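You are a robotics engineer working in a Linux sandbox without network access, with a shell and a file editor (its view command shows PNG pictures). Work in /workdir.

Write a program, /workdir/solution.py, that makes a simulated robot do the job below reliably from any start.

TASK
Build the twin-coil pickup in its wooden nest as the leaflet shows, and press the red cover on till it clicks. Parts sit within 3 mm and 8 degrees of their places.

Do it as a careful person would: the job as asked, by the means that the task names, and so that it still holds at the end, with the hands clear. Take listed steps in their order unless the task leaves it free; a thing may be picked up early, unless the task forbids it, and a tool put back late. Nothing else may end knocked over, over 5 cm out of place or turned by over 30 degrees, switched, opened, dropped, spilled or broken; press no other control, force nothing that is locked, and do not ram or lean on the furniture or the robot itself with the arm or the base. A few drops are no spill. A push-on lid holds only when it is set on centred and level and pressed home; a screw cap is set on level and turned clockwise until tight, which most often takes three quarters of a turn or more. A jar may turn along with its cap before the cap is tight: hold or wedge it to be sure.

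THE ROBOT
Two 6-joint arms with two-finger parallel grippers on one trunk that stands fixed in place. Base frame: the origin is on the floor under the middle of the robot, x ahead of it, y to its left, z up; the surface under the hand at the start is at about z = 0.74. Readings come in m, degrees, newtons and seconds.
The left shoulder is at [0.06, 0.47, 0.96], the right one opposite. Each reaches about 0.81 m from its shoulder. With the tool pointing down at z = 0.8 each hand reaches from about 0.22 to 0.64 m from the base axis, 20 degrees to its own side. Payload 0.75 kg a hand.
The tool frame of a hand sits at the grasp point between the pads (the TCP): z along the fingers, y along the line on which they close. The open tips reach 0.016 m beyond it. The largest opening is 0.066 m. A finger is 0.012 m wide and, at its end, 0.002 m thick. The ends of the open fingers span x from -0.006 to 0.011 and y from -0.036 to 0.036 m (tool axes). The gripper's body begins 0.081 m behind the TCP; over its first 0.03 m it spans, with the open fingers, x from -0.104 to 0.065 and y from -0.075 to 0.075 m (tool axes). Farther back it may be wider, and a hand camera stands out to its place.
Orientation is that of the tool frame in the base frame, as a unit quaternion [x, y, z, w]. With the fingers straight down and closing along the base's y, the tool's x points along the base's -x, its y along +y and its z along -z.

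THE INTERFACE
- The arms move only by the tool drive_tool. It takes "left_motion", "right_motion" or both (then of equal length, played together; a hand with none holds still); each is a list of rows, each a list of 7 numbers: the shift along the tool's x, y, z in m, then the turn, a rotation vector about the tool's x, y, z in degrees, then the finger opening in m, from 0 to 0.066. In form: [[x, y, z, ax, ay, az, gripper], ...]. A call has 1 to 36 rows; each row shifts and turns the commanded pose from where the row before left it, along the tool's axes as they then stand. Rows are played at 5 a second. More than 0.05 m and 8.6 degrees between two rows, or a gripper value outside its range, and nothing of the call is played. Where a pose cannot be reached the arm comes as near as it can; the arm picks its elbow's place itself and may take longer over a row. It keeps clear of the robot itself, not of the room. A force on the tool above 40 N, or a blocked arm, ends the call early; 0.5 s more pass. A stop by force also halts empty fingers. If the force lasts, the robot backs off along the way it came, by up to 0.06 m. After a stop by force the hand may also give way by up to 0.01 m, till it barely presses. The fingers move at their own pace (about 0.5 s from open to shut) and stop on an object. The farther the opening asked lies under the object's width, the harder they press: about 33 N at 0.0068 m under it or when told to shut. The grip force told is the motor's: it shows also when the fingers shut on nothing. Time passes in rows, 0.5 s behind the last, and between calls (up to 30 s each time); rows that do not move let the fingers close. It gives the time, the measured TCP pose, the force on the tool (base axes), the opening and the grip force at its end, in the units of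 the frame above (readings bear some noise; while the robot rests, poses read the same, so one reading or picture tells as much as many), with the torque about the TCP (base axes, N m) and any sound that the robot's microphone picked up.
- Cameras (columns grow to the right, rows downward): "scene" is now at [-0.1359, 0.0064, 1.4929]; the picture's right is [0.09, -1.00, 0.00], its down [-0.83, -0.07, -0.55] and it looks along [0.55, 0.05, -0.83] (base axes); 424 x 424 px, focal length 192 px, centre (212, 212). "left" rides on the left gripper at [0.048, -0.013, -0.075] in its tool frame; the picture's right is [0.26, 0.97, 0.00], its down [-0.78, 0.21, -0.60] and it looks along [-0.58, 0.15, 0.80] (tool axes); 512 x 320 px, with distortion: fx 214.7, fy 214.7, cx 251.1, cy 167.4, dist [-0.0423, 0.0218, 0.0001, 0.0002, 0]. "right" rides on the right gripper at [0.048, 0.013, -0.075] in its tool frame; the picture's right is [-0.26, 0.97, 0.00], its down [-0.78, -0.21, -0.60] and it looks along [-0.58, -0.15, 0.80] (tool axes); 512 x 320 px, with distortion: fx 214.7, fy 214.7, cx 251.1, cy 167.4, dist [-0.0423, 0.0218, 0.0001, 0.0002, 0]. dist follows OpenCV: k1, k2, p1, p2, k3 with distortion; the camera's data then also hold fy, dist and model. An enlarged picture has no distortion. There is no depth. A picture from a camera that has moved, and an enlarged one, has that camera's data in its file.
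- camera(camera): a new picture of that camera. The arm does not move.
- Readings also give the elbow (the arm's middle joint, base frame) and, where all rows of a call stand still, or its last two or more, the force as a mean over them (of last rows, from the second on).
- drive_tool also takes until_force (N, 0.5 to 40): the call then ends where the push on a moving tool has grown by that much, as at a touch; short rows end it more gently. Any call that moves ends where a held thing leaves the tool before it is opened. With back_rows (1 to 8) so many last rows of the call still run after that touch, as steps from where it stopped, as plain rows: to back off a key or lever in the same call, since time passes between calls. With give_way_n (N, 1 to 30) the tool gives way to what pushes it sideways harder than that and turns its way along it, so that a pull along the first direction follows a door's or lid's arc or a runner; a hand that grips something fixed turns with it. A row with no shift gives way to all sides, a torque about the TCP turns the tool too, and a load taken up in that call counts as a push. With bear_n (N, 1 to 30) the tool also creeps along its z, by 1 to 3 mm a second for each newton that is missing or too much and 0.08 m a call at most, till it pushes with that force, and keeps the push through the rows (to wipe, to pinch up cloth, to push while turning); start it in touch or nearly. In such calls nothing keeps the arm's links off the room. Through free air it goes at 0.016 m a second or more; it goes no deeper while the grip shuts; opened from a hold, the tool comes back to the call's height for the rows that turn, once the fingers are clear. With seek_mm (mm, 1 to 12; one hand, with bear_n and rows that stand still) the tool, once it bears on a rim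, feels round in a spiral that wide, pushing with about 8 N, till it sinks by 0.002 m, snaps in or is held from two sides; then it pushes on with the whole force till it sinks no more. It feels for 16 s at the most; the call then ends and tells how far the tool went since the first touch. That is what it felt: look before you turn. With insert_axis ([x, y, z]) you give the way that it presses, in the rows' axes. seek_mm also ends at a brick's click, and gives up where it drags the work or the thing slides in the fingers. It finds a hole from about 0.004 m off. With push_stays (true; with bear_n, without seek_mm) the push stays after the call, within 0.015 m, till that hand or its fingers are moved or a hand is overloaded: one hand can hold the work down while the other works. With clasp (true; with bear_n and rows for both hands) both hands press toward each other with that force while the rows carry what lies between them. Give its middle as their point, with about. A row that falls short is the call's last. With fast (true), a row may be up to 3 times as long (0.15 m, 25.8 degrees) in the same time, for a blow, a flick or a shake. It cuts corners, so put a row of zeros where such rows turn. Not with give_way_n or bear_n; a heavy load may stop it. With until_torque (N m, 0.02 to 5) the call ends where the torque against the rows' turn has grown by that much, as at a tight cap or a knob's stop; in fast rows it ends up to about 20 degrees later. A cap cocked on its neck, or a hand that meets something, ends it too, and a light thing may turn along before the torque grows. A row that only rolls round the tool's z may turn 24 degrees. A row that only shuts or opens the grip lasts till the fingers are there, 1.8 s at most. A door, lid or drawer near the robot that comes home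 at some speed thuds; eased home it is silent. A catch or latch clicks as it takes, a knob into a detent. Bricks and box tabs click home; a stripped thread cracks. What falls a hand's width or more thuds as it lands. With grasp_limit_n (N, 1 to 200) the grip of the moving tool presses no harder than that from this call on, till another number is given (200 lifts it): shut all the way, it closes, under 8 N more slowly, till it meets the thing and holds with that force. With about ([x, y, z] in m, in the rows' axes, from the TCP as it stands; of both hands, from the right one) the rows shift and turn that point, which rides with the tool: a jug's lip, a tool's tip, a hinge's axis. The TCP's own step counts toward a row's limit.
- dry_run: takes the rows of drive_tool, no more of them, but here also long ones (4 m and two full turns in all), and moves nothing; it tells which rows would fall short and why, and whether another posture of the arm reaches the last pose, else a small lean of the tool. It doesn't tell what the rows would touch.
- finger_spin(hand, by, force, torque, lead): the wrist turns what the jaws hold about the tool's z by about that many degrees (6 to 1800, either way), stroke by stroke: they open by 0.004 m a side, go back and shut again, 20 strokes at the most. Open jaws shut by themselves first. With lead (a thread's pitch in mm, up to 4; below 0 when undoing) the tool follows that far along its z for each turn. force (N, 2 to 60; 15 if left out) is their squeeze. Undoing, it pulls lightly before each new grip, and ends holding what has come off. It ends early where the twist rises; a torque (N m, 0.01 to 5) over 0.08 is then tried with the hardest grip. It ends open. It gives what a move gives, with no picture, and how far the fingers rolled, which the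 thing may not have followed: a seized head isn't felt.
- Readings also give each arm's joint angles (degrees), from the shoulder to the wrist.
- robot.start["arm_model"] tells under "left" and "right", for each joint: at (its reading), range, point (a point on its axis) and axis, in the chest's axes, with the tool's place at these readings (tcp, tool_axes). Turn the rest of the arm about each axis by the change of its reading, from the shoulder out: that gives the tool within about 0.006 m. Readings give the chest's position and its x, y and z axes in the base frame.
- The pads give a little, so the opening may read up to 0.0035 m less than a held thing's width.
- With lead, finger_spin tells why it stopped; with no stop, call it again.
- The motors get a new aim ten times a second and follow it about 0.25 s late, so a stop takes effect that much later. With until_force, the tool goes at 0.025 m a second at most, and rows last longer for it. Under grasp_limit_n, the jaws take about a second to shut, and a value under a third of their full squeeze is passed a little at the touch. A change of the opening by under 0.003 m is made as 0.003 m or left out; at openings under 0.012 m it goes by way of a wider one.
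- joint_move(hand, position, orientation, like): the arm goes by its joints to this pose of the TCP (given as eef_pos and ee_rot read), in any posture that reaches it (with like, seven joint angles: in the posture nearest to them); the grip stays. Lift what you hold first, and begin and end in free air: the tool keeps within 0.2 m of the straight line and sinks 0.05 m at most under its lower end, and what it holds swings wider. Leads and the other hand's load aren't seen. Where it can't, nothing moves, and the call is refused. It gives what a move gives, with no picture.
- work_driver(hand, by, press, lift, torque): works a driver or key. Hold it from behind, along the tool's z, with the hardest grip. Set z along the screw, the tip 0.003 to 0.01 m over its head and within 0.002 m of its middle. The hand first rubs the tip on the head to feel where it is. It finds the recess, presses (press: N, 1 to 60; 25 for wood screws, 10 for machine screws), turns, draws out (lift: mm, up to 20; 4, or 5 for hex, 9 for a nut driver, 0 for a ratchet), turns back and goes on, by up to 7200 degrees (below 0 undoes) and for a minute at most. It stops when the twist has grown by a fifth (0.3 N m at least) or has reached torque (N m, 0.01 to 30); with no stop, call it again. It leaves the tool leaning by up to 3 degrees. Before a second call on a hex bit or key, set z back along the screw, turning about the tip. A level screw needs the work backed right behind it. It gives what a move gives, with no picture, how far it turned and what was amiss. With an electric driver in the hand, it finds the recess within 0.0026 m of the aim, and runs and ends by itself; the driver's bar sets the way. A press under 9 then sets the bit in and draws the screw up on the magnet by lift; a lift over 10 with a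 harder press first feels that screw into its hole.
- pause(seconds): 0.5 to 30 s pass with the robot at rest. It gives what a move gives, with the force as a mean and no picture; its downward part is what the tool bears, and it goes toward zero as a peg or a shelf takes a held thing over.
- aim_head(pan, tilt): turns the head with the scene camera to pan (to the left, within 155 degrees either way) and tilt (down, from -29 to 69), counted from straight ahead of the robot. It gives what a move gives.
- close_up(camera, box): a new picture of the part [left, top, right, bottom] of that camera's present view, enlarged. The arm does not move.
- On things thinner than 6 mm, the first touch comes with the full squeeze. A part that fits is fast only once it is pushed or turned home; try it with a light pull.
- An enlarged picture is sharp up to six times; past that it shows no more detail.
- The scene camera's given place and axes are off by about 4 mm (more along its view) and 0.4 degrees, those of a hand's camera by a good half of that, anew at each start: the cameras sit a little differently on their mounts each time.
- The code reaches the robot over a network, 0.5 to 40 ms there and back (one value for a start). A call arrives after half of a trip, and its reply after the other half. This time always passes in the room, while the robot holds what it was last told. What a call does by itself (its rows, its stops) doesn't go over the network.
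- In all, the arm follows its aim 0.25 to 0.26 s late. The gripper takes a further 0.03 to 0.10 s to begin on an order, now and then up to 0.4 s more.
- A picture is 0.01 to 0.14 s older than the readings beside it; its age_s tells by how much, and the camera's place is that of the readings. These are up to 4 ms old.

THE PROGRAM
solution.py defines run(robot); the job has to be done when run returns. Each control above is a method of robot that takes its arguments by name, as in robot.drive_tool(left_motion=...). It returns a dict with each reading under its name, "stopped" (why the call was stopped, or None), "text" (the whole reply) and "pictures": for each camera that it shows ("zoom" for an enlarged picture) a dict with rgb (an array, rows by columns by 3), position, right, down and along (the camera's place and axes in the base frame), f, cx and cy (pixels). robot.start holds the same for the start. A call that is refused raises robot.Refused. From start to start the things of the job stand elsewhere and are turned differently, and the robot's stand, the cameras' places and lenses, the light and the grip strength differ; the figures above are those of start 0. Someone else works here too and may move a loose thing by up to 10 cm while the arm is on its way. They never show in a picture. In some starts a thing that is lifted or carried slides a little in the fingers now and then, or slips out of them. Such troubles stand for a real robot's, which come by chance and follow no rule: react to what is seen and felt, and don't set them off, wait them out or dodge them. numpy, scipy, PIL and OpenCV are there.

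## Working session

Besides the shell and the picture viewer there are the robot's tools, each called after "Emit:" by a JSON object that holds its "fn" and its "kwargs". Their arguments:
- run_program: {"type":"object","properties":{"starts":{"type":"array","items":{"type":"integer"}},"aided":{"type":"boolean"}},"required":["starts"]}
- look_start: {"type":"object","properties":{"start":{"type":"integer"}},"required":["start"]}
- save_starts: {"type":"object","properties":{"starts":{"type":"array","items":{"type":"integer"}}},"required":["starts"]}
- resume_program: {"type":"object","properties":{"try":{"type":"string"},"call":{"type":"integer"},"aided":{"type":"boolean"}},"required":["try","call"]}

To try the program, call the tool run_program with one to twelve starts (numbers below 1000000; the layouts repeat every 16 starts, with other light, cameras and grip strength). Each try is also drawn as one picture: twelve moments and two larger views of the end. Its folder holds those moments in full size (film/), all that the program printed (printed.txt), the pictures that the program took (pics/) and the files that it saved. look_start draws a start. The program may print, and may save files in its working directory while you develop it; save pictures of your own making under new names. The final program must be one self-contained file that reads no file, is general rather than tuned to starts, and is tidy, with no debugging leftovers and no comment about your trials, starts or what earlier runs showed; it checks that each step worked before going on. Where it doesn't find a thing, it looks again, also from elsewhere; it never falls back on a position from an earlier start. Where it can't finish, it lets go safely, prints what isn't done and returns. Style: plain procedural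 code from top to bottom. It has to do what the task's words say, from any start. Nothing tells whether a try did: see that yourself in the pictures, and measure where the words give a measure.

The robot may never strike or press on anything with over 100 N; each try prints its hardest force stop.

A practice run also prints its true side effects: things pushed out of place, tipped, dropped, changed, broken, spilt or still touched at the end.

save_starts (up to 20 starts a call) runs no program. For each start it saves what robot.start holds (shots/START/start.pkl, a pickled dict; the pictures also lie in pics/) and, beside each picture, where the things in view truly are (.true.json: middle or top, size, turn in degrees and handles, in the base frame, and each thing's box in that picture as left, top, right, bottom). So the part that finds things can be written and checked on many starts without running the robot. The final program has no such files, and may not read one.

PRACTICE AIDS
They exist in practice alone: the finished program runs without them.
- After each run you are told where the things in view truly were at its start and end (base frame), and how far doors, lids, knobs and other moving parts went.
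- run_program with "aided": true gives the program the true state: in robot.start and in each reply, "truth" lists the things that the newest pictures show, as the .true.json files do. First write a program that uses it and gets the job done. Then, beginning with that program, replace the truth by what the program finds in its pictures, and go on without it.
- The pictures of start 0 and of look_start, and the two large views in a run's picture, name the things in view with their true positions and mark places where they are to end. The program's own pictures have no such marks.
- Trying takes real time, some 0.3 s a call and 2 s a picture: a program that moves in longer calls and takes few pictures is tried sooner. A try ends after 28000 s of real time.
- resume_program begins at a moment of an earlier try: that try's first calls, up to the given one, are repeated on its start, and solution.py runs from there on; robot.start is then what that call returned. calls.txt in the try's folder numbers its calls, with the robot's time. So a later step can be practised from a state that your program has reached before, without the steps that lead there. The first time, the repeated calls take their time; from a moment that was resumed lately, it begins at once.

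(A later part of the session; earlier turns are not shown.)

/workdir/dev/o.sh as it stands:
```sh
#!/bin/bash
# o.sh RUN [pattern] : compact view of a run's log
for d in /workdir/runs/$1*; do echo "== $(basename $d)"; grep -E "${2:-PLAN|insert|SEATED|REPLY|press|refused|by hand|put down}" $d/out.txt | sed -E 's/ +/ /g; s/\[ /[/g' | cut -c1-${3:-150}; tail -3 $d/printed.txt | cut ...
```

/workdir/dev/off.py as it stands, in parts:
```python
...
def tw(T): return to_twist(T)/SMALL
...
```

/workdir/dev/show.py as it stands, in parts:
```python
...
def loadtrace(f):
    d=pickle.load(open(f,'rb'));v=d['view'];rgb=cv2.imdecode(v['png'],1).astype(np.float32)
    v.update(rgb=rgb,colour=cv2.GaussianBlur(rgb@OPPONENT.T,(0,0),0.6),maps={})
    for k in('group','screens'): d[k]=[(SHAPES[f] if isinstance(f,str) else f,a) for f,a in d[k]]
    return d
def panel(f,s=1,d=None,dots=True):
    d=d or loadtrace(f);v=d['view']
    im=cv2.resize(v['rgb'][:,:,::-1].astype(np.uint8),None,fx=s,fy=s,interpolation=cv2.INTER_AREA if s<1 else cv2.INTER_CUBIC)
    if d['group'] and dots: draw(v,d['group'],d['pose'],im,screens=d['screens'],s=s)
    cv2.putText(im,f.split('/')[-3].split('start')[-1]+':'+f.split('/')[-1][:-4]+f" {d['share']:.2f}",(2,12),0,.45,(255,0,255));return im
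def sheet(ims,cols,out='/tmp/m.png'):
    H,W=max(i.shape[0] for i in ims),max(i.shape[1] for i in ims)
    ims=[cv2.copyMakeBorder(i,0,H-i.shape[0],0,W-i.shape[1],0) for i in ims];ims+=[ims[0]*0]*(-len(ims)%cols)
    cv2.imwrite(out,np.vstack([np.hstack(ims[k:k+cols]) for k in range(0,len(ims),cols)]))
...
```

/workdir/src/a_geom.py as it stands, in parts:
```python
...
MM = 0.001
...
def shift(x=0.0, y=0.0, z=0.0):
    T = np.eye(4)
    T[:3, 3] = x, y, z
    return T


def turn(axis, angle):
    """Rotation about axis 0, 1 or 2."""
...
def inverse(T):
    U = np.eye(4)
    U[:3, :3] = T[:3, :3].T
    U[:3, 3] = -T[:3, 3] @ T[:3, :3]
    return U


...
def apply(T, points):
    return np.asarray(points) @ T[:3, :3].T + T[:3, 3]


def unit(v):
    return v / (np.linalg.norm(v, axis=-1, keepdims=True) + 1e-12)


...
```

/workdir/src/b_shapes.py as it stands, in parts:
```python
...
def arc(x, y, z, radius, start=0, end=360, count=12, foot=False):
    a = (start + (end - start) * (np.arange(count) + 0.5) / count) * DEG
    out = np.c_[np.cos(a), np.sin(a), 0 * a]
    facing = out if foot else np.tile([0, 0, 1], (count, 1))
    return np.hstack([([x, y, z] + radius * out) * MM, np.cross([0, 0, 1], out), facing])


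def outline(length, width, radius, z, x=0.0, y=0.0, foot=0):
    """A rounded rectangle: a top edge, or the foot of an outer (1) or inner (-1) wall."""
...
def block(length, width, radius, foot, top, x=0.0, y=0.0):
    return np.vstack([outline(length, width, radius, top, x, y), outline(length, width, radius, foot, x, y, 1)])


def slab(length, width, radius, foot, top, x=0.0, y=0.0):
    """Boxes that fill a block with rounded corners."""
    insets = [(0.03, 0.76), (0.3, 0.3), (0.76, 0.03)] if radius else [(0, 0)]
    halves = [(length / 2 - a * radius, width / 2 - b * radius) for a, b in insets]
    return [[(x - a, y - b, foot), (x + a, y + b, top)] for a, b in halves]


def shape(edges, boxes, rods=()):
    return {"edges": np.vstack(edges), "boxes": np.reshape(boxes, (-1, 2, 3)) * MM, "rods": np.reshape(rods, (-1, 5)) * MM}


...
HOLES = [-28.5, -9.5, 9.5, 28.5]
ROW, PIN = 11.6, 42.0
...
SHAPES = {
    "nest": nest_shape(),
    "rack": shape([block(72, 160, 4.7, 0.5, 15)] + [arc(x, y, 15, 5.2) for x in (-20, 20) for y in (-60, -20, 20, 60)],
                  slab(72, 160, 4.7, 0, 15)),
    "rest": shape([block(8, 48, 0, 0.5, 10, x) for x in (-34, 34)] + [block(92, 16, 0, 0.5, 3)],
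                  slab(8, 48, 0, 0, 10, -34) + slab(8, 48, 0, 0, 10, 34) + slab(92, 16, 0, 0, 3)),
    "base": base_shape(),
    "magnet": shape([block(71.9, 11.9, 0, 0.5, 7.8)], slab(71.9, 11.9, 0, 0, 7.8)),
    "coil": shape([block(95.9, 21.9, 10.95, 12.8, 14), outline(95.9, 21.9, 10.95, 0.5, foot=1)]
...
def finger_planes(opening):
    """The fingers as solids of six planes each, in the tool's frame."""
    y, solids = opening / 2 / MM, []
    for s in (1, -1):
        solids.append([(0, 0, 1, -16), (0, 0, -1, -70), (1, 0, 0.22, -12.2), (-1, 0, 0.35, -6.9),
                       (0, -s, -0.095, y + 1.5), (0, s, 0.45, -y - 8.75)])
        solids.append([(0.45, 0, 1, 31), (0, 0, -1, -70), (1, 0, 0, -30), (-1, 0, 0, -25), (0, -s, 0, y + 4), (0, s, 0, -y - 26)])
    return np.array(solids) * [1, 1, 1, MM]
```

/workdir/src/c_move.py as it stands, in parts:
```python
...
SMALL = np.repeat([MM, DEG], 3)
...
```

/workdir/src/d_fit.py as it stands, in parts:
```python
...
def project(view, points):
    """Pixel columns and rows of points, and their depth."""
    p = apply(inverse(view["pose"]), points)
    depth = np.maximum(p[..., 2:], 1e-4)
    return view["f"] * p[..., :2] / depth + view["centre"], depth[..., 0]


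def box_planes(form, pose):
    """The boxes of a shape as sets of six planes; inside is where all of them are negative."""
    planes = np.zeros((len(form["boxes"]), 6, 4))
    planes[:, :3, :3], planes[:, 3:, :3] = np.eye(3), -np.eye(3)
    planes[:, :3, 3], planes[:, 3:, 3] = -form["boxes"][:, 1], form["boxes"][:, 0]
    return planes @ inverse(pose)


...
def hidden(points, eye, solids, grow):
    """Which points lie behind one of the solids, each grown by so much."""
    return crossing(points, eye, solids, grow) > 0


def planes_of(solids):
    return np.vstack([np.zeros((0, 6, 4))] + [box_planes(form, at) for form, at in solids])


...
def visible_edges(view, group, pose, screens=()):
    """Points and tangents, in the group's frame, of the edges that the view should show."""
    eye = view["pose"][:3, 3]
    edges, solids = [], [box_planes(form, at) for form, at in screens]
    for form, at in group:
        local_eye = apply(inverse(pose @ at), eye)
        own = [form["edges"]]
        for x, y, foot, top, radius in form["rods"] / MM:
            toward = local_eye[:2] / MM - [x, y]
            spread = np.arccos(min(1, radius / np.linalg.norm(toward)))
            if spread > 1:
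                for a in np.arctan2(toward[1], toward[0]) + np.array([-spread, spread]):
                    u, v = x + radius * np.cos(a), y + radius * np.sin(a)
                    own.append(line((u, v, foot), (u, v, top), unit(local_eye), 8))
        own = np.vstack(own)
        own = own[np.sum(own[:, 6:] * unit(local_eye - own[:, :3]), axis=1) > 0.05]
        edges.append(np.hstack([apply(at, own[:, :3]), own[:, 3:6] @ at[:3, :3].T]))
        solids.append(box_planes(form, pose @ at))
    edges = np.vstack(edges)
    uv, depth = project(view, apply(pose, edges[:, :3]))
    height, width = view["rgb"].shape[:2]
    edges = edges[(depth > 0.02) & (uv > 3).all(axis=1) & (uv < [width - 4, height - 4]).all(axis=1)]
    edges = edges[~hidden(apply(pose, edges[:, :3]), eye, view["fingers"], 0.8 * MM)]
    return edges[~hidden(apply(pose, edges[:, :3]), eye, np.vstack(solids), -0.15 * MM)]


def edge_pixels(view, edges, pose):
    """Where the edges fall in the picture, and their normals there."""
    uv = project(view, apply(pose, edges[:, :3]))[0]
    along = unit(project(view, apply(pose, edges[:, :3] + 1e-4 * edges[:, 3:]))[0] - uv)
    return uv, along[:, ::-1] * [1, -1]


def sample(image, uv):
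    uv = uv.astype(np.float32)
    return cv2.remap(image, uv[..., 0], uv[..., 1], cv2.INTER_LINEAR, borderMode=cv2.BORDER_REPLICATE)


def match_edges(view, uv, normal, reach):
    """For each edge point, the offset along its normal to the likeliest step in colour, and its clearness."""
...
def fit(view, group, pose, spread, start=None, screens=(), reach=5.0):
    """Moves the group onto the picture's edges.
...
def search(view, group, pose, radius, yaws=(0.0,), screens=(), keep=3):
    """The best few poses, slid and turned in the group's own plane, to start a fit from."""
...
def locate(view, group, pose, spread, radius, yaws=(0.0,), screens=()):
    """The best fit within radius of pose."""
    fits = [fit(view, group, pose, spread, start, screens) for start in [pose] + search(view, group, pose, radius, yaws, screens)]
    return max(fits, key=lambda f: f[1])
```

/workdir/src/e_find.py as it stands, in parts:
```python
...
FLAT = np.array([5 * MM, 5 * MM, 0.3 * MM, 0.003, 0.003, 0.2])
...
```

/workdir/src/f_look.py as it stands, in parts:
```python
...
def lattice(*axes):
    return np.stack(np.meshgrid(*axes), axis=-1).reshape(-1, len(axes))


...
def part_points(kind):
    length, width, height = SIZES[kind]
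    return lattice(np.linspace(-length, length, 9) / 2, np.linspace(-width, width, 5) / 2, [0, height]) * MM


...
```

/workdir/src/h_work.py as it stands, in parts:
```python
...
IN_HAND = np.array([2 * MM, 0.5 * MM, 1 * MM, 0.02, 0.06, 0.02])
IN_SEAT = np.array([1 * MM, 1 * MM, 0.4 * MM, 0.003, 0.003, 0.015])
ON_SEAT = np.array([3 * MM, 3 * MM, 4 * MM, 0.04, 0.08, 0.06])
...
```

```bash
cd /workdir; dev/o.sh 021_start4 "insert|SEATED|REPLY|press|refused|by hand|put down" 230; dev/o.sh 021_start2 "PLAN|insert|SEATED|REPLY|grip|by hand|put down|check" 110 | head -50
```

```text
== 021_start4
[57 170s] insert base 0 short -0.33 stop 0.0 width 25.7
[64 176s] SEATED base 0.27 [-0.69 -0.16 0.04 0.06 0.24 -0.03]
[80 198s] insert magnet 0 short 2.9 stop 2.35 width 10.8
[87 203s] SEATED magnet 0.54 [-0.39 -0.44 -1.34 -1.36 -3. -0.59]
[104 229s] insert magnet 0 short 1.19 stop 0.82 width 10.8
[111 233s] SEATED magnet 0.64 [-0.61 -0.54 -1.26 -3.18 -3.01 -0.56]
[129 257s] insert coil 0 short 0.04 stop 0.0 width 21.2
[136 261s] SEATED coil 1.96 [-0.72 0.12 1.16 1.96 0.95 -0.1 ]
[152 284s] insert coil 0 short 5.41 stop 4.81 width 21.2
[159 289s] SEATED coil 0.92 [0.2 0.43 0.78 2.82 0.18 0.55]
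[181 324s] insert pole 0 short 5.06 stop 4.36 width 8.0
[186 327s] SEATED pole 1.38 [-0.91 -0.34 1.19 -0.29 2.35 0.54]
[203 356s] insert pole 0 short 14.21 stop 5.07 width 8.0
[213 365s] insert pole 1 short 5.82 stop 5.09 width 8.0
[218 368s] SEATED pole 0.05 [0. -0.28 -0.03 0.22 -1.01 -0.03]
[236 406s] insert pole 0 short 5.07 stop 4.44 width 8.0
[241 409s] SEATED pole -0.82 [0.19 0.14 -0.92 0.44 1.22 0.38]
[259 441s] insert pole 0 short 4.58 stop 3.82 width 8.0
[264 444s] SEATED pole -0.78 [-0.24 -0. -0.96 -0.3 2.15 -0.07]
[286 481s] insert pole 0 short 5.54 stop 4.69 width 8.0
[291 485s] SEATED pole 1.65 [-0.56 -0.09 1.59 -0.14 -0.79 0.35]
[310 523s] insert pole 0 short 5.8 stop 5.34 width 8.0
[315 526s] SEATED pole -1.48 [-0.32 0.44 -1.56 -0.05 0.96 0.06]
[330 554s] insert pole 0 short 13.83 stop 3.94 width 8.0
[340 563s] insert pole 1 short 4.5 stop 3.94 width 8.0
[345 566s] SEATED pole -1.59 [-0.18 0.11 -1.6 -0.04 0.06 -0. ]
[367 601s] insert pole 0 short 5.96 stop 4.53 width 8.0
[372 604s] SEATED pole 0.77 [0.05 0.15 0.74 0.36 -0.39 -0.15]
[400 651s] insert cover 0 short 1.22 stop 0.0 width 50.8
[407 656s] SEATED cover 2.19 [-0.44 -0.58 1.62 0.04 0.63 0.1 ]
[413 666s] press 10 [0.38 -0.04 0.85 0.46 -0.09 0.1 ] False
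[414 671s] REPLY drive_tool None ['heard: snap']
[414 671s] press 18 [-0.53 -1.24 1.88 0.3 0.24 0.05] False
[415 675s] press 26 [-0.98 -1.71 1.76 0.06 0.32 0.07] False
[416 679s] press 33 [-0.75 -1.49 1.76 0.14 0.23 0.14] False
[417 682s] REPLY drive_tool stopped in row 11 (right hand): the force on the tool passed its limit at 40 N (the readings are from after the stop); the commanded pose is now the measured one ['stops so far: 1, the hardest at 40 N',
[418 683s] REPLY drive_tool None ['stops so far: 1, the hardest at 40 N']
[419 684s] REPLY joint_move None ['stops so far: 1, the hardest at 40 N']
[419 684s] pressed [3.95 3.64 1.32 1.42 -1.07 -0.09] False
[420 685s] REPLY drive_tool None ['stops so far: 1, the hardest at 40 N']
[421 687s] REPLY drive_tool None ['stops so far: 1, the hardest at 40 N']
[423 688s] REPLY drive_tool None ['stops so far: 1, the hardest at 40 N']
[424 688s] SEATED cover 1.16 [0.43 0.16 0.83 0.15 0.36 -0.02]
[425 692s] REPLY drive_tool None ['stops so far: 1, the hardest at 40 N']
== 021_start2
[43 135s] PLAN base [346. 23. 747.] right [27. -42. 0. 30. 0. 0.] cost 0.12 [0. 0.]
[45 144s] check base 0.89 [-0.5 0.79 2.09 0.16 0.11 -0.2 ]
[50 149s] grip -1.33 width 25.5 [1.52 0.95 1.33] [1.18 0.7 1.48 0.48 -0.07 -0.25]
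[56 157s] insert base 0 short 0.27 stop 0.0 width 25.5
[63 162s] SEATED base 0.94 [-0.75 0.06 0.41 -0.03 0.56 0.03]
[63 162s] PLAN magnet [643. -212. 744.] right [12. 0. 0. 25. 0. 0.] cost 0.67 [0. 11.6]
[65 167s] check magnet 0.68 [-0.57 0.51 0.03 0. -0. 0.38]
[71 173s] grip -0.13 width 10.7 [-0.32 0.34 0.13] [-0.62 0.31 0.39 -0.32 0.88 -0.08]
[83 187s] insert magnet 0 short 1.24 stop 0.23 width 10.7
[90 192s] SEATED magnet 0.65 [0.32 -0.17 -1.23 -2.83 -2.99 -0.42]
[90 192s] PLAN magnet [633. -85. 744.] right [12. 0. 0. 40. 0. 0.] cost 0.64 [0. -11.6]
[92 197s] check magnet 0.67 [-0.61 -0.1 -0.21 0.02 -0.01 -0.02]
[98 203s] grip -0.18 width 10.7 [0.56 0.11 0.18] [0.14 1.05 0.94 -0.17 -0.12 0.12]
[109 216s] insert magnet 0 short 2.92 stop 1.38 width 10.7
[120 227s] insert magnet 1 short 3.01 stop 1.8 width 10.7
[132 238s] insert magnet 2 short 3.04 stop 1.91 width 10.7
[145 250s] insert magnet 3 short 3.51 stop 2.52 width 10.7
[158 263s] insert magnet 4 short 3.68 stop 2.79 width 10.7
[170 274s] insert magnet 5 short 4.18 stop 3.33 width 10.7
[180 284s] insert magnet 6 short 3.78 stop 3.13 width 10.7
[192 295s] insert magnet 7 short 4.41 stop 3.67 width 10.7
[203 306s] insert magnet 8 short 5.29 stop 4.02 width 10.7
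[212 317s] put down True [-2.47 -1.72 -2.88 -0.55 0.73 -0.03] 10.7
[215 319s] PLAN magnet [633. -85. 744.] right [12. 0. 0. 40. 0. 0.] cost 2.15 [0. -11.6]
[217 322s] check magnet 0.77 [-3.54 1.01 -0.18 0.02 -0. -0.15]
[224 328s] grip 0.02 width 10.7 [-1.11 -0.04 -0.02] [-1.2 0.07 -0. -0.93 1.26 -0.03]
[237 343s] insert magnet 0 short 1.85 stop 0.51 width 10.7
[244 348s] SEATED magnet 2.1 [0.8 -0.11 -0.89 3.44 4.78 0.42]
[244 348s] PLAN magnet [496. -53. 759.] right [12. 8. 0. 25. 0. 0.] cost 3.44 [0. -11.6]
[246 353s] check magnet 0.88 [1.7 -1.51 7.87 -0.86 -3.31 -0.15]
[246 353s] PLAN magnet [498. -51. 767.] right [12. -16. 0. 30. 0. 0.] cost 2.18 [0. -11.6]
[248 356s] check magnet 0.88 [0.61 0.03 1.16 3.15 -3.62 -0.24]
[253 360s] grip -1.01 width 0.0 [0.43 0.79 1.01] [0.83 0.25 1.85 3.56 2.46 0.09]
[254 361s] PLAN magnet [498. -50. 768.] right [12. 0. 0. 35. 0. 0.] cost 2.99 [0. -11.6]
[256 365s] check magnet 0.9 [-6.83 -0.16 0.51 3.05 3.7 0.17]
[256 365s] PLAN magnet [499. -57. 768.] right [12. 16. 0. 35. 0. 0.] cost 3.81 [0. -11.6]
[258 367s] check magnet 0.91 [-0.64 0.13 0.32 3.19 1.45 0.15]
[264 373s] grip -1.28 width 0.0 [0.49 0.18 1.28] [0.44 0.29 1.5 -1.6 3.55 -0.16]
[265 374s] PLAN magnet [499. -57. 768.] right [12. 16. 0. 20. 0. 0.] cost 6.33 [0. -11.6]
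[267 378s] check magnet 0.9 [7.25 -0.67 1.61 -0.62 -2.09 -0.12]
[267 378s] PLAN magnet [500. -50. 769.] right [12. -16. 0. 35. 0. 0.] cost 5.68 [0. -11.6]
[269 381s] check magnet 0.87 [-5.44 0.21 0.43 2.51 2.46 0.15]
[274 386s] grip -0.79 width 0.0 [2. 0.85 0.79] [0.62 1.5 1.71 -0.48 2.47 -0.03]
[275 387s] PLAN magnet [500. -55. 770.] right [12. 16. 0. 35. 0. 0.] cost 6.8 [0. -11.6]
[277 390s] check magnet 0.87 [-1.82 -0.35 -0.38 2.34 2.02 0.26]
[283 395s] grip 0.43 width 0.0 [0.38 0.89 -0.43] [0.5 0.99 -0.13 -1.69 2.74 -0.22]
[284 396s] PLAN magnet [500. -57. 770.] right [12. 0. 0. -35. 0. 0.] cost 9.77 [0. -11.6]
[286 404s] check magnet 0.62 [-3.89 4.78 -1.43 7.2 -2.26 -0.97]
[286 404s] PLAN magnet [496. -61. 770.] right [12. 0. 0. 35. -13. 6.] cost 11.56 aside
```

```bash
cd /workdir; ls runs/021_start2/dbg | grep magnet | head -50 | tr '\n' ' '; cat > /tmp/a.py <<'E'
exec(open('/workdir/dev/show.py').read())
def crop(f,s=2.0,dots=True):
    d=loadtrace(f);im=panel(f,s,d,dots);v=d['view']
    uv=project(v,apply(d['pose']@d['group'][0][1],part_points('magnet')))[0]*s
    lo=np.maximum(uv.min(0)-40,0).astype(int);hi=(uv.max(0)+40).astype(int)
    return im[lo[1]:hi[1],lo[0]:hi[0]]
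fs=sorted(glob.glob('/workdir/runs/021_start2/dbg/*after_magnet*'))[:4]+sorted(glob.glob('/workdir/runs/021_start2/dbg/*held_magnet*'))[1:10:8]
sheet([crop(f) for f in fs]+[crop(f,dots=False) for f in fs],6)
E
python3 /tmp/a.py
```

```text
055_65_check_magnet.pkl 056_73_held_magnet.pkl 058_84_down_magnet.pkl 060_88_after_magnet.pkl 062_90_after_magnet.pkl 063_92_check_magnet.pkl 064_100_held_magnet.pkl 066_110_down_magnet.pkl 067_112_held_magnet.pkl 069_121_down_magnet.pkl 070_123_held_magnet.pkl 072_133_down_magnet.pkl 073_135_held_magnet.pkl 075_146_down_magnet.pkl 076_148_held_magnet.pkl 078_159_down_magnet.pkl 079_161_held_magnet.pkl 081_171_down_magnet.pkl 082_173_held_magnet.pkl 084_181_down_magnet.pkl 085_183_held_magnet.pkl 087_193_down_magnet.pkl 088_195_held_magnet.pkl 090_204_down_magnet.pkl 091_213_aside_magnet.pkl 092_217_check_magnet.pkl 093_226_held_magnet.pkl 095_238_down_magnet.pkl 097_242_after_magnet.pkl 099_244_after_magnet.pkl 100_246_check_magnet.pkl 101_248_check_magnet.pkl 102_256_check_magnet.pkl 103_258_check_magnet.pkl 104_267_check_magnet.pkl 105_269_check_magnet.pkl 106_277_check_magnet.pkl 107_286_check_magnet.pkl 108_288_check_magnet.pkl 109_290_check_magnet.pkl 110_292_check_magnet.pkl 111_294_check_magnet.pkl 
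```

View /tmp/m.png

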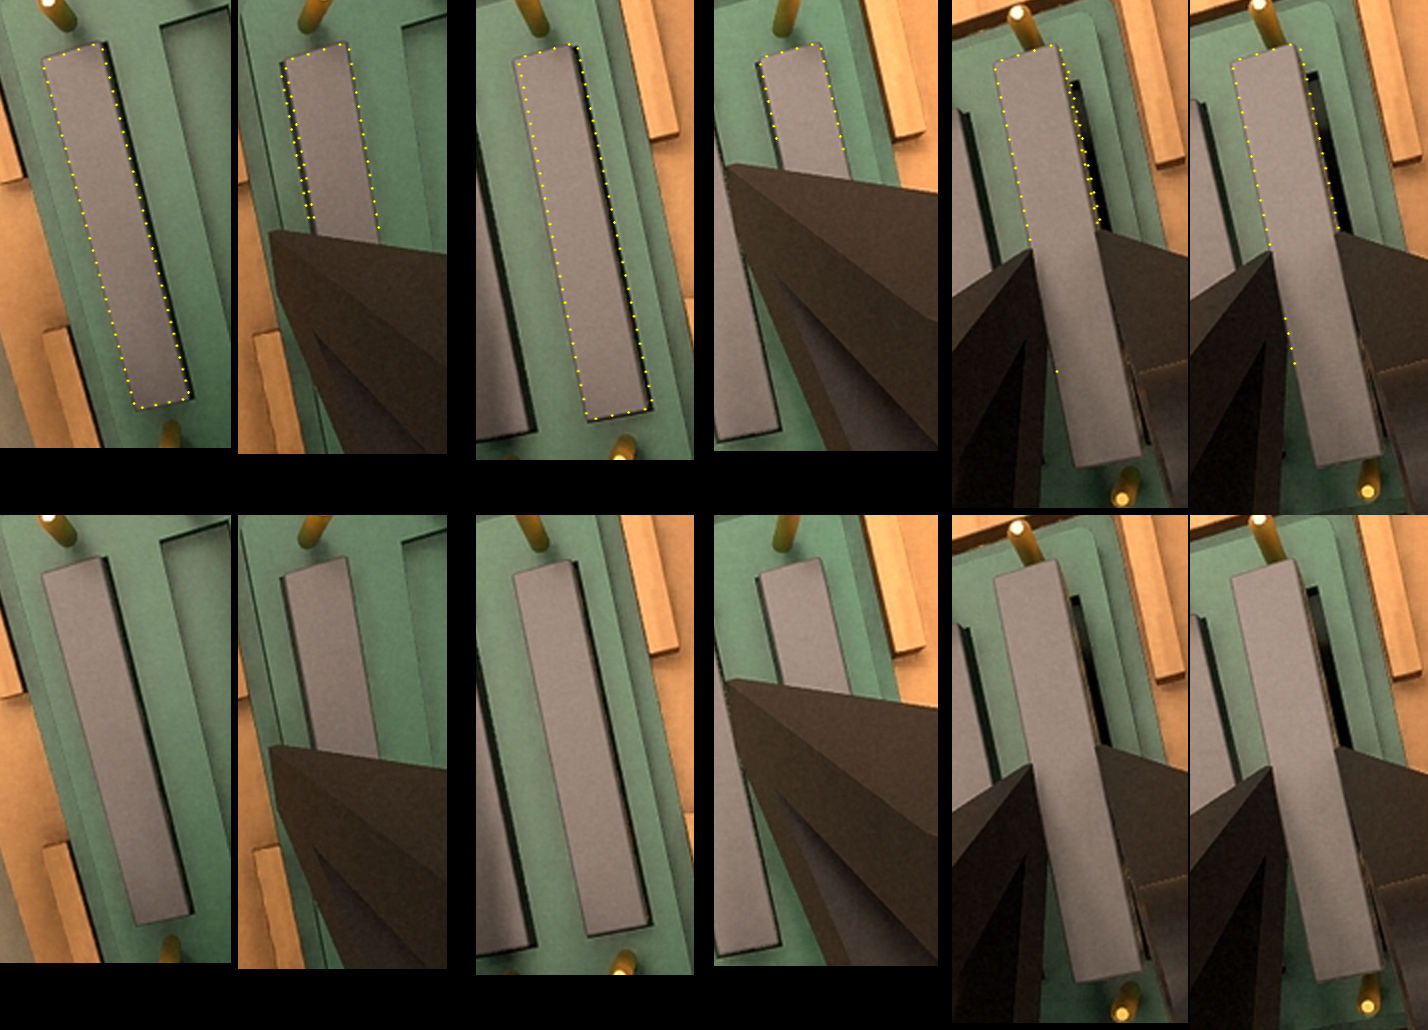

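```bash
cd /workdir && cat > /tmp/a.py <<'E'
exec(open('/workdir/dev/show.py').read())
def mask(f):
    d=loadtrace(f);v=d['view'];im=np.clip(255*(v['rgb'][:,:,::-1]/255)**0.55,0,255).astype(np.uint8).copy()
    px=lattice(np.arange(512),np.arange(320));rays=apply(v['pose'],np.c_[(px-v['centre'])/v['f'],np.ones(len(px))])
    P=finger_planes(v['width'])@inverse(v['tool'])
    for k,p in enumerate(P):
        m=hidden(rays,v['pose'][:3,3],p[None],0).reshape(320,512).astype(np.uint8)
        cv2.drawContours(im,cv2.findContours(m,cv2.RETR_LIST,cv2.CHAIN_APPROX_NONE)[0],-1,[(0,255,255),(255,0,255),(255,255,0)][k%(len(P)//2)],1)
    cv2.putText(im,f"{v['width']/MM:.1f}",(2,12),0,.45,(255,0,255))
    return im
R='/workdir/runs/021_start4/dbg/'
g=lambda p,i=0:sorted(glob.glob(R+'*'+p+'*'))[i]
sheet([mask(f) for f in [g('held_magnet'),g('held_coil'),g('held_cover'),g('fingers',2),g('fingers',9),g('held_pole',1)]],3)
E
cp /tmp/a.py dev/fmask.py; python3 /tmp/a.py
```

```text
(no output)
```

View /tmp/m.png

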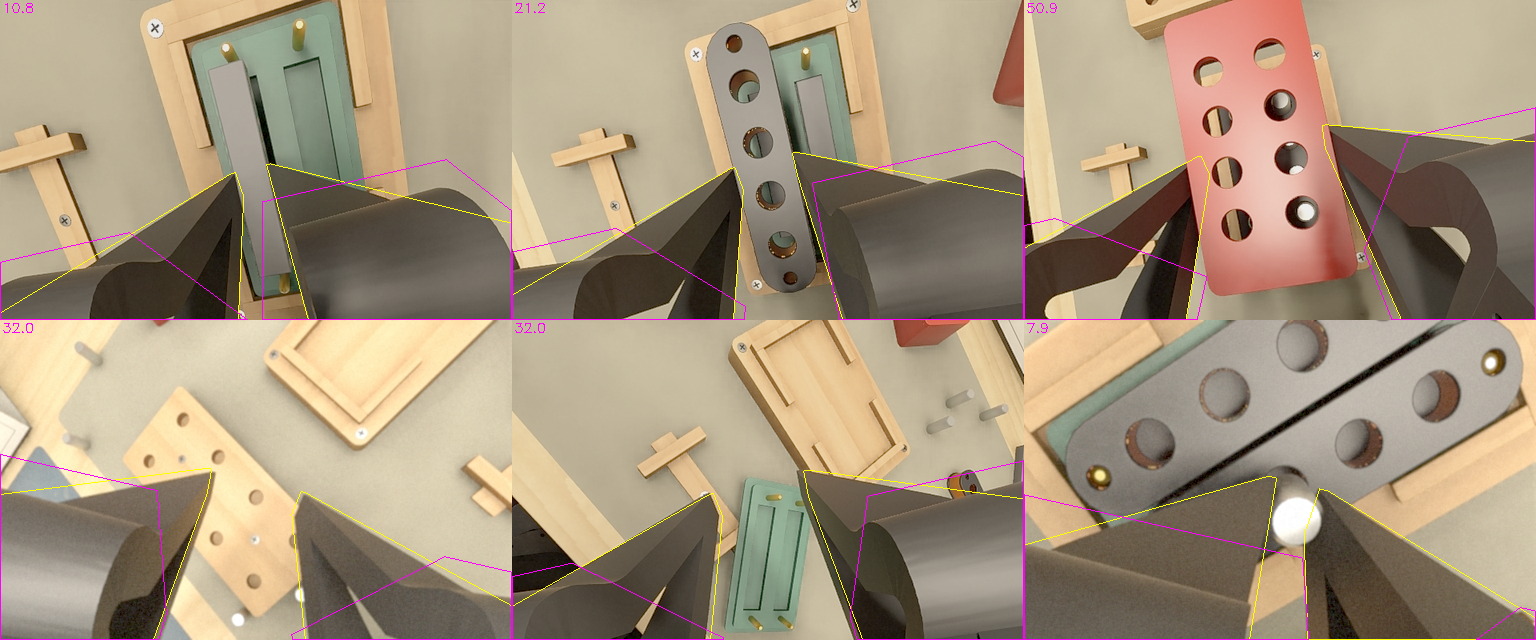

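```bash
cd /workdir && sed -i 's/(0, -s, 0, y + 4), (0, s, 0, -y - 26)/(0, -s, 0, y + 8), (0, s, 0, -y - 26)/' src/b_shapes.py && sed -i 's/view\["fingers"\], 0.8 \* MM)\]/view["fingers"], 0.5 * MM)]/' src/d_fit.py && cat > /tmp/a.py <<'E'
exec(open('/workdir/dev/show.py').read())
fs=sorted(glob.glob('/workdir/runs/021_start2/dbg/*after_magnet*'))[:3:2]
ims=[]
for f in fs:
    d=loadtrace(f);v=d['view'];seat=d['prior'];g=d['group'];sc=d['screens']
    depth=4*MM;slope=4/72
    for start in [seat, seat @ shift(z=depth)] + [seat @ shift(z=depth / 2) @ turn(1, s * slope) for s in (1, -1)]:
        for T in [start]+search(v,g,start,4*MM,screens=sc,keep=1):
            P,s,I=fit(v,g,seat,ON_SEAT,T,sc);print(tw(inverse(seat)@T),tw(inverse(seat)@P),round(s,2))
    print(np.sqrt(np.diag(np.linalg.inv(I+np.diag(ON_SEAT**-2))))/SMALL)
    e=visible_edges(v,g,d['pose'],sc);uv,n=edge_pixels(v,e,d['pose']);o,c=match_edges(v,uv,n,1.2)
    print(o[::3],c[::3])
    k=10;print(sample(v['rgb'],(uv[k]+np.arange(-6,7)[:,None]*n[k])[None])[0].T.round());k=45;print(sample(v['rgb'],(uv[k]+np.arange(-6,7)[:,None]*n[k])[None])[0].T.round())
E
python3 /tmp/a.py
```

```text
[0. 0. 0. 0. 0. 0.] [ 0.42 -0.95  2.23  0.78 -8.67 -0.51] 0.76
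[0. 0. 0. 0. 0. 0.] [ 0.42 -0.95  2.23  0.78 -8.67 -0.51] 0.76
[0. 0. 4. 0. 0. 0.] [ 0.44  0.1  -2.48 -2.63  1.58  0.36] 0.96
[ 0.   -0.98  4.    0.    0.    0.  ] [ 0.42 -0.96  2.23  0.78 -8.69 -0.51] 0.76
[0.   0.   2.   0.   3.18 0.  ] [ 0.44  0.1  -2.49 -2.64  1.86  0.39] 0.96
[0.   0.   2.   0.   3.18 0.  ] [ 0.44  0.1  -2.49 -2.64  1.86  0.39] 0.96
[ 0.    0.    2.   -0.   -3.18  0.  ] [ 0.4  -0.22 -0.98 -1.9  -3.1  -0.79] 0.81
[ 0.    0.    2.   -0.   -3.18  0.  ] [ 0.4  -0.22 -0.98 -1.9  -3.1  -0.79] 0.81
[0.21 0.15 1.16 1.44 2.67 0.44]
[-0.61 -0.09 -0.33 -0.37 -0.29 -0.42 -0.45 -0.34 -0.42 -0.45 -0.33  0.32  0.29  0.34  0.3   0.26  0.44  0.27  0.36  0.37  0.31  0.34] [0.93 0.91 0.92 0.92 0.93 0.93 0.94 0.93 0.93 0.93 0.94 0.99 0.99 0.99 1.   1.   0.99 1.   1.   0.99 0.97 0.94]
[[135. 136. 135. 136. 140. 134. 109. 102. 105. 103. 102. 101. 102.]
 [117. 117. 117. 118. 123. 120. 102. 106. 115. 117. 118. 117. 120.]
 [105. 105. 106. 108. 112. 106.  86.  87.  93.  93.  92.  91.  94.]]
[[ 98. 102.  99.  54.  13.  29.  64. 112. 135. 138. 137. 137. 137.]
 [114. 118. 114.  68.  23.  33.  61. 102. 121. 121. 118. 118. 118.]
 [ 88.  93.  91.  50.   9.  21.  49.  89. 108. 110. 108. 107. 106.]]
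[0. 0. 0. 0. 0. 0.] [-0.2  -0.88  3.3   0.76  8.42  0.46] 0.82
[0. 0. 0. 0. 0. 0.] [-0.2  -0.88  3.3   0.76  8.42  0.46] 0.82
[0. 0. 4. 0. 0. 0.] [-0.2  -0.88  3.31  0.75  8.42  0.46] 0.82
[0. 0. 4. 0. 0. 0.] [-0.2  -0.88  3.31  0.75  8.42  0.46] 0.82
[0.   0.   2.   0.   3.18 0.  ] [-0.2  -0.88  3.3   0.75  8.42  0.46] 0.82
[0.   0.   2.   0.   3.18 0.  ] [-0.2  -0.88  3.3   0.75  8.42  0.46] 0.82
[ 0.    0.    2.   -0.   -3.18  0.  ] [-0.2  -0.88  3.3   0.75  8.41  0.46] 0.82
[-0.95  0.    1.95 -0.   -3.18  0.  ] [-0.2  -0.88  3.3   0.75  8.42  0.46] 0.82
[0.33 0.33 1.13 2.18 1.65 0.24]
[-0.08  0.03  0.23  0.54  0.82  1.07  1.23  1.53  1.89  2.01  0.26 -0.17 -0.13 -0.15 -0.19 -0.16 -0.18 -0.2  -0.13 -0.23 -0.13 -0.23] [0.94 0.94 0.93 0.95 0.94 0.94 0.94 0.93 0.94 0.94 0.95 1.   1.   1.   1.   1.   1.   1.   1.   1.   0.99 0.99]
[[153. 153. 152. 149. 153. 154. 156. 120. 108. 122. 115. 117. 118.]
 [134. 134. 133. 130. 132. 135. 139. 109. 110. 130. 128. 129. 130.]
 [120. 120. 118. 117. 121. 124. 126.  94.  90. 108. 102. 104. 105.]]
[[118. 118. 117. 117. 118. 125.  55.  10.  35.  74. 123. 153. 156.]
 [134. 133. 132. 132. 132. 138.  64.  15.  35.  68. 110. 136. 138.]
 [106. 105. 103. 103. 106. 115.  46.   6.  25.  55.  97. 122. 123.]]
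```

```bash
cd /workdir && python3 - <<'E'
p='src/d_fit.py';s=open(p).read()
s=s.replace("edges, solids = [], [box_planes(form, at) for form, at in screens]","edges, solids = [], []")
s=s.replace('''    edges = edges[~hidden(apply(pose, edges[:, :3]), eye, view["fingers"], 0.5 * MM)]''','''    edges = edges[~hidden(apply(pose, edges[:, :3]), eye, view["fingers"], 0.5 * MM)]
    edges = edges[~hidden(apply(pose, edges[:, :3]), eye, planes_of(screens), np.array([1.5, 1.5, 0, 1.5, 1.5, 0]) * MM - 0.15 * MM)]''')
s=s.replace("axis=1) > 0.05]","axis=1) > 0.1]")
open(p,'w').write(s)
E
cat > dev/refit.py <<'E'
exec(open('/workdir/dev/show.py').read())
for f in sorted(f for p in sys.argv[2:] for f in glob.glob(f'/workdir/runs/{sys.argv[1]}*/dbg/*{p}*')):
    d=loadtrace(f);v=d['view'];v['fingers']=finger_planes(v['width'])@inverse(v['tool']);P0=d['prior'];g=d['group'];sc=d['screens']
    sp=ON_SEAT if 'after' in f else IN_HAND if 'held' in f else IN_SEAT
    P,s,I=locate(v,g,P0,sp,2*MM,screens=sc)
    print(f.split('/')[3][9:],f.split('/')[-1][:-4],tw(inverse(P0)@P),round(s,2),'was',round(d['share'],2))
E
python3 dev/refit.py 021 after_magnet after_co after_base; python3 dev/refit.py 019 after_magnet;  python3 dev/refit.py 021 held_magnet
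```

```text
2 052_61_after_base [-0.71  0.05  0.16  0.03 -0.01 -0.01] 0.92 was 0.87
2 054_63_after_base [-0.67  0.1   0.16  0.07  0.31 -0.05] 0.85 was 0.83
2 060_88_after_magnet [ 0.42 -0.96  2.24  0.78 -8.69 -0.51] 0.76 was 0.96
2 062_90_after_magnet [-0.01 -0.36 -4.1   0.76  1.36 -0.21] 0.98 was 0.99
2 097_242_after_magnet [-0.2  -0.88  3.31  0.75  8.42  0.46] 0.82 was 0.82
2 099_244_after_magnet [ 1.22 -0.06 -3.23  0.56  1.24 -0.36] 0.98 was 0.97
4 052_62_after_base [-0.69 -0.21  0.18  0.1   0.09 -0.02] 0.9 was 0.87
4 054_64_after_base [-0.65 -0.06 -0.13  0.47  0.52 -0.11] 0.88 was 0.82
4 060_85_after_magnet [-0.23 -0.34 -2.64 -2.26  0.95 -0.03] 0.99 was 0.99
4 062_87_after_magnet [-0.   -0.86 -2.78  0.64  0.06 -0.38] 0.98 was 0.97
4 068_109_after_magnet [-0.43 -0.2  -2.82 -2.63  1.63  0.2 ] 0.98 was 0.98
4 070_111_after_magnet [-0.   -0.52 -3.82  0.74  1.03 -0.63] 0.97 was 0.99
4 076_134_after_coil [-0.6  -0.06  0.05 -0.15  0.79 -0.06] 0.79 was 0.79
4 078_136_after_coil [-0.57 -0.11 -0.02  2.63  0.92 -0.17] 0.86 was 0.87
4 084_157_after_coil [ 0.21 -0.08 -1.06 -0.67 -1.39  0.22] 0.83 was 0.85
4 086_159_after_coil [ 0.5  -0.56 -0.12  0.15  0.03  0.75] 0.8 was 0.88
4 146_405_after_cover [-0.31 -0.6   1.72  0.21  0.69 -0.08] 0.88 was 0.88
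4 148_407_after_cover [-0.65 -0.46  1.79  0.04  0.5   0.26] 0.96 was 0.97
4 150_422_after_cover [0.32 0.25 0.75 0.16 0.67 0.1 ] 0.92 was 0.87
4 152_424_after_cover [ 0.06 -0.02  0.24  0.18  0.33 -0.17] 0.98 was 0.86
4 059_89_after_magnet [-0.72 -0.93  1.2   0.17 -6.63 -0.33] 0.97 was 0.98
4 064_108_after_magnet [-1.03 -0.96  2.36  0.66 -3.4  -0.32] 0.95 was 0.99
2 056_73_held_magnet [-0.58  0.22  0.09 -0.11  0.51 -0.12] 0.78 was 0.76
2 064_100_held_magnet [-0.77  0.13  0.21 -0.22  0.71  0.02] 0.93 was 0.85
2 067_112_held_magnet [-0.13  0.03  0.27 -0.16 -0.45 -0.42] 0.91 was 0.87
2 070_123_held_magnet [-0.19  0.02  0.17 -0.11 -0.9  -0.22] 0.89 was 0.89
2 073_135_held_magnet [-0.65 -0.04  0.11 -0.15 -1.49 -0.15] 0.96 was 0.96
2 076_148_held_magnet [-1.09 -0.16 -0.08 -0.07 -2.53  0.27] 0.88 was 0.9
2 079_161_held_magnet [-1.41 -0.03 -0.19 -0.14 -2.92  0.18] 0.96 was 0.96
2 082_173_held_magnet [-1.49 -0.16 -0.2  -0.06 -1.99  0.74] 0.88 was 0.9
2 085_183_held_magnet [-1.13  0.01 -0.2  -0.2  -2.72  0.18] 0.96 was 0.96
2 088_195_held_magnet [-1.33 -0.05 -0.25 -0.15 -3.27  0.23] 0.94 was 0.93
2 093_226_held_magnet [-0.38  0.1   0.43 -0.2   1.35 -0.19] 0.96 was 0.81
4 056_74_held_magnet [-1.46  0.28 -0.44 -0.35  2.13 -0.58] 0.93 was 0.97
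4 064_98_held_magnet [ 0.97  0.13  0.03 -0.21  0.92 -0.82] 0.95 was 0.94
```

```bash
cd /workdir && cat > /tmp/a.py <<'E'
exec(open('/workdir/dev/show.py').read())
fs=sorted(glob.glob('/workdir/runs/021_start2/dbg/*after_magnet*'))[:3:2]
for f in fs:
    d=loadtrace(f);v=d['view'];seat=d['prior'];g=d['group'];sc=d['screens'];v['fingers']=finger_planes(v['width'])@inverse(v['tool'])
    P,s,I=locate(v,g,seat,FLAT*[1,1,.1,.1,.1,1],2*MM,screens=sc);print(tw(inverse(seat)@P),s,apply(inverse(seat),v['pose'][:3,3])/MM,v['f'])
    for T in (seat,P):
        e=visible_edges(v,g,T,sc);uv,n=edge_pixels(v,e,T);o,c=match_edges(v,uv,n,3)
        out=np.sign(np.sum(n*(uv-uv.mean(0)),1));print((o*out)[::2].round(1), len(e), set(e[:,2].round(4)))
E
python3 /tmp/a.py
```

```text
[ 0.32 -0.93 -0.    0.   -0.    0.03] 0.510582 [  9.47 -17.68 146.62] 348.7
[-0.7 -0.7 -0.4 -0.6 -0.4 -0.6 -0.5 -0.5 -0.5 -0.5 -0.3 -0.6 -0.4 -0.4  0.1  0.2 -0.8 -0.7 -0.7 -0.8 -0.9 -1.  -1.  -1.1 -1.1 -1.1 -1.2 -1.2 -1.4 -1.3 -2.1 -2.1] 64 {np.float64(0.0078)}
[ 1.3  1.7  1.9  1.9  1.9  1.8  2.   2.   1.9  1.9  2.   1.9  2.   2.  -0.4 -0.6  0.   0.1  0.1  0.1  0.2  0.   0.1  0.1  0.2  0.   0.1  0.1  0.1  0.1 -0.3 -1.3] 64 {np.float64(0.0078)}
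[ 0.42 -0.83  0.    0.    0.    0.03] 0.49793595 [-19.9  -14.59 149.16] 372.9
[-0.5 -0.5 -0.3 -0.5 -0.4 -0.4 -0.3 -0.3 -0.4 -0.4 -0.4 -0.2 -0.2 -0.1 -0.7 -1.   2.3 -1.1 -1.2  2.3  2.3 -1.2 -1.2 -1.2 -1.2  2.2  2.3 -1.2  2.3 -1.3 -1.1 -1.2] 64 {np.float64(0.0078)}
[ 1.9  1.9  1.9  1.9  1.8  1.8  1.8  1.8  1.8  1.8  1.8  1.8  1.9  1.9 -2.7 -2.   0.1  0.1  0.1  0.1  0.1  0.1  0.1  0.1  0.1  0.1  0.1  0.1  0.2  0.1 -0.2 -0.1] 64 {np.float64(0.0078)}
```

```bash
cd /workdir && python3 - <<'E'
p='src/b_shapes.py';s=open(p).read()
s=s.replace('shape([block(71.9, 11.9, 0, 0.5, 7.8)], slab(71.9, 11.9, 0, 0, 7.8))','shape([outline(71.3, 11.35, 0, 7.95), outline(71.9, 11.9, 0, 0.5, foot=1)], slab(71.9, 11.9, 0, 0, 7.9))')
open(p,'w').write(s)
E
cat > dev/dims.py <<'E'
exec(open('/workdir/dev/show.py').read())
from collections import defaultdict
for kind in sys.argv[2:]:
  R=defaultdict(list)
  for f in sorted(glob.glob(f'/workdir/runs/{sys.argv[1]}*/dbg/*{kind}*')):
    d=loadtrace(f);v=d['view'];seat=d['prior'];g=d['group'];sc=d['screens'];v['fingers']=finger_planes(v['width'])@inverse(v['tool'])
    P,s,I=fit(v,g,seat,FLAT*[1,1,.1,.1,.1,1],screens=sc,reach=3)
    if s<0.6: continue
    e=visible_edges(v,g,P,sc);uv,n=edge_pixels(v,e,P);o,c=match_edges(v,uv,n,1.5)
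    for p,oo,cc,nn,u in zip(e,o,c,n,uv):
        if cc<0.6: continue
        side=np.cross(p[3:],[0,0,1]);cen=np.zeros(3);name='out'
        if 'co' in kind:
            for x in HOLES+[-PIN,PIN]:
                for y in ([0] if 'coil' in kind else [-ROW,ROW]):
                    if np.hypot(p[0]/MM-x,p[1]/MM-y)<5.4: cen=np.array([x,y,0])*MM;name='hole' if abs(x)<40 else 'pinhole'
        if abs(p[5])>.9: side=unit(p[:3]*[1,1,0]);name='rod';p=p*0+np.r_[p[:2],0,p[3:]]*0+p
        side*=np.sign(side@(p[:3]-cen));k=(project(v,apply(P,p[:3]+side*MM))[0]-u)@nn
        if abs(k)>1: R[name,0 if name=='rod' else round(p[2]/MM,1)].append(oo/k)
  print(kind,{k:(round(float(np.median(x)),2),round(float(np.std(x)),2),len(x)) for k,x in R.items()})
E
python3 dev/dims.py 021 after_magnet after_coil after_pole after_cover | sed 's/np.float64//g'; python3 dev/refit.py 021 after_magnet; python3 dev/refit.py 019 after_magnet
```

```text
after_magnet {('out', (8.0)): (-0.02, 0.06, 370)}
after_coil {('out', (14.0)): (-0.09, 0.29, 317), ('hole', (14.0)): (0.32, 0.33, 204), ('pinhole', (14.0)): (0.27, 0.4, 88), ('out', (12.8)): (-0.1, 0.27, 60), ('out', (0.5)): (0.14, 0.13, 29)}
after_pole {('out', (21.2)): (-0.02, 0.04, 96), ('rod', 0): (0.08, 0.17, 36)}
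after_cover {('out', (28.0)): (0.1, 0.37, 382), ('hole', (28.0)): (0.1, 0.26, 58)}
2 060_88_after_magnet [ 0.52  0.21 -0.55  0.24  0.68  0.19] 0.96 was 0.96
2 062_90_after_magnet [ 0.48  0.32 -0.11 -0.02  0.22  0.16] 0.98 was 0.99
2 097_242_after_magnet [ 0.11  0.18 -0.49 -0.08  0.19  0.09] 0.97 was 0.82
2 099_244_after_magnet [ 0.09  0.44 -0.12 -0.14 -0.29  0.15] 0.93 was 0.97
4 060_85_after_magnet [-0.21 -0.3  -0.76 -0.29  0.07 -0.13] 0.99 was 0.99
4 062_87_after_magnet [-0.37 -0.39 -0.22  0.07  0.07  0.01] 0.97 was 0.97
4 068_109_after_magnet [-0.46 -0.19 -0.63 -0.42  0.69  0.04] 0.98 was 0.98
4 070_111_after_magnet [-0.46  0.03 -0.25  0.02  0.01 -0.13] 0.97 was 0.99
4 059_89_after_magnet [-0.51 -1.24  1.06  0.02 -0.28 -0.08] 0.99 was 0.98
4 064_108_after_magnet [-0.84 -1.54  2.57 -0.73  0.92 -0.08] 0.98 was 0.99
```

```bash
cd /workdir && cat > /tmp/a.py <<'E'
exec(open('/workdir/dev/show.py').read())
D=[loadtrace(f) for p in ('seat_coil','after_coil','held_coil','check_coil') for f in sorted(glob.glob(f'/workdir/runs/0[12][91]*/dbg/*{p}*'))]
for d in D: d['view']['fingers']=finger_planes(d['view']['width'])@inverse(d['view']['tool'])
for w,h,p in [(21.9,5,2.4),(21.4,5.3,2.7),(21.4,5.0,2.4),(21.2,5.4,2.8),(21.9,5.4,2.8),(21.6,5.3,2.6),(22.1,5.3,2.7),(21.3,5.3,2.7),(21.3,5.2,2.6)]:
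    S=shape([outline(74+w,w,w/2,14),outline(95.9,21.9,10.95,12.8,foot=1),outline(95.9, 21.9, 10.95, 0.5, foot=1)]+[arc(x,0,14,h,count=16) for x in HOLES]+[arc(x,0,14,p) for x in(-PIN,PIN)],SHAPES['coil']['boxes']/MM)
    r=[locate(d['view'],[(S,d['group'][0][1])],d['prior'],IN_SEAT*[2,2,4,3,3,1],2*MM,screens=d['screens']) for d in D]
    z=np.array([tw(inverse(d['prior'])@x[0])[2] for d,x in zip(D,r)])
    print(w,h,p,round(np.mean([x[1] for x in r]),3),z.mean().round(2),z.std().round(2))
D=[loadtrace(f) for p in ('after_cover','held_cover','check_cover') for f in sorted(glob.glob(f'/workdir/runs/0[12][91]*/dbg/*{p}*'))]
for w,h in [(51.9,5.3),(51.3,5.3),(51.3,5.6),(52.1,5.3),(52.1,5.5),(50.5,5.3)]:
    S=shape([outline(52.1+w,w,5.5,28),outline(104,51.9,5.5,.5,foot=1)]+[arc(x,y,28,h,count=16) for x in HOLES for y in(-ROW,ROW)],SHAPES['cover']['boxes']/MM)
    r=[locate(d['view'],[(S,d['group'][0][1])],d['prior'],IN_SEAT*[2,2,4,3,3,1],2*MM,screens=d['screens']) for d in D]
    print(w,h,np.round([x[1] for x in r],2),np.array([tw(inverse(d['prior'])@x[0])[2] for d,x in zip(D,r)]))
E
OMP_NUM_THREADS=1 python3 /tmp/a.py
```

```text
21.9 5 2.4 0.842 -0.47 1.13
21.4 5.3 2.7 0.963 0.54 0.57
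21.4 5.0 2.4 0.834 0.7 0.61
21.2 5.4 2.8 0.948 0.88 0.68
21.9 5.4 2.8 0.949 -0.4 0.72
21.6 5.3 2.6 0.944 0.2 0.57
22.1 5.3 2.7 0.922 -0.68 1.02
21.3 5.3 2.7 0.959 0.75 0.65
21.3 5.2 2.6 0.923 0.91 0.64
51.9 5.3 [0.88 0.97 0.87 0.98 0.79 0.99] [ 1.62  1.56  0.78  0.12  0.31 -0.04]
51.3 5.3 [0.91 0.97 0.87 0.84 0.81 0.99] [2.51 2.37 1.91 1.49 0.9  0.7 ]
51.3 5.6 [0.97 0.94 0.91 0.96 0.98 0.99] [2.17 2.15 1.55 1.1  0.59 0.56]
52.1 5.3 [0.88 0.97 0.97 0.98 0.79 0.99] [ 1.32  1.28  0.32 -0.31  0.11 -0.3 ]
52.1 5.5 [0.97 0.94 0.98 0.98 0.98 0.99] [ 1.14  1.24  0.4  -0.33 -0.06 -0.31]
50.5 5.3 [0.89 0.9  0.76 0.76 0.73 0.94] [3.63 3.27 3.67 3.02 1.61 1.61]
```

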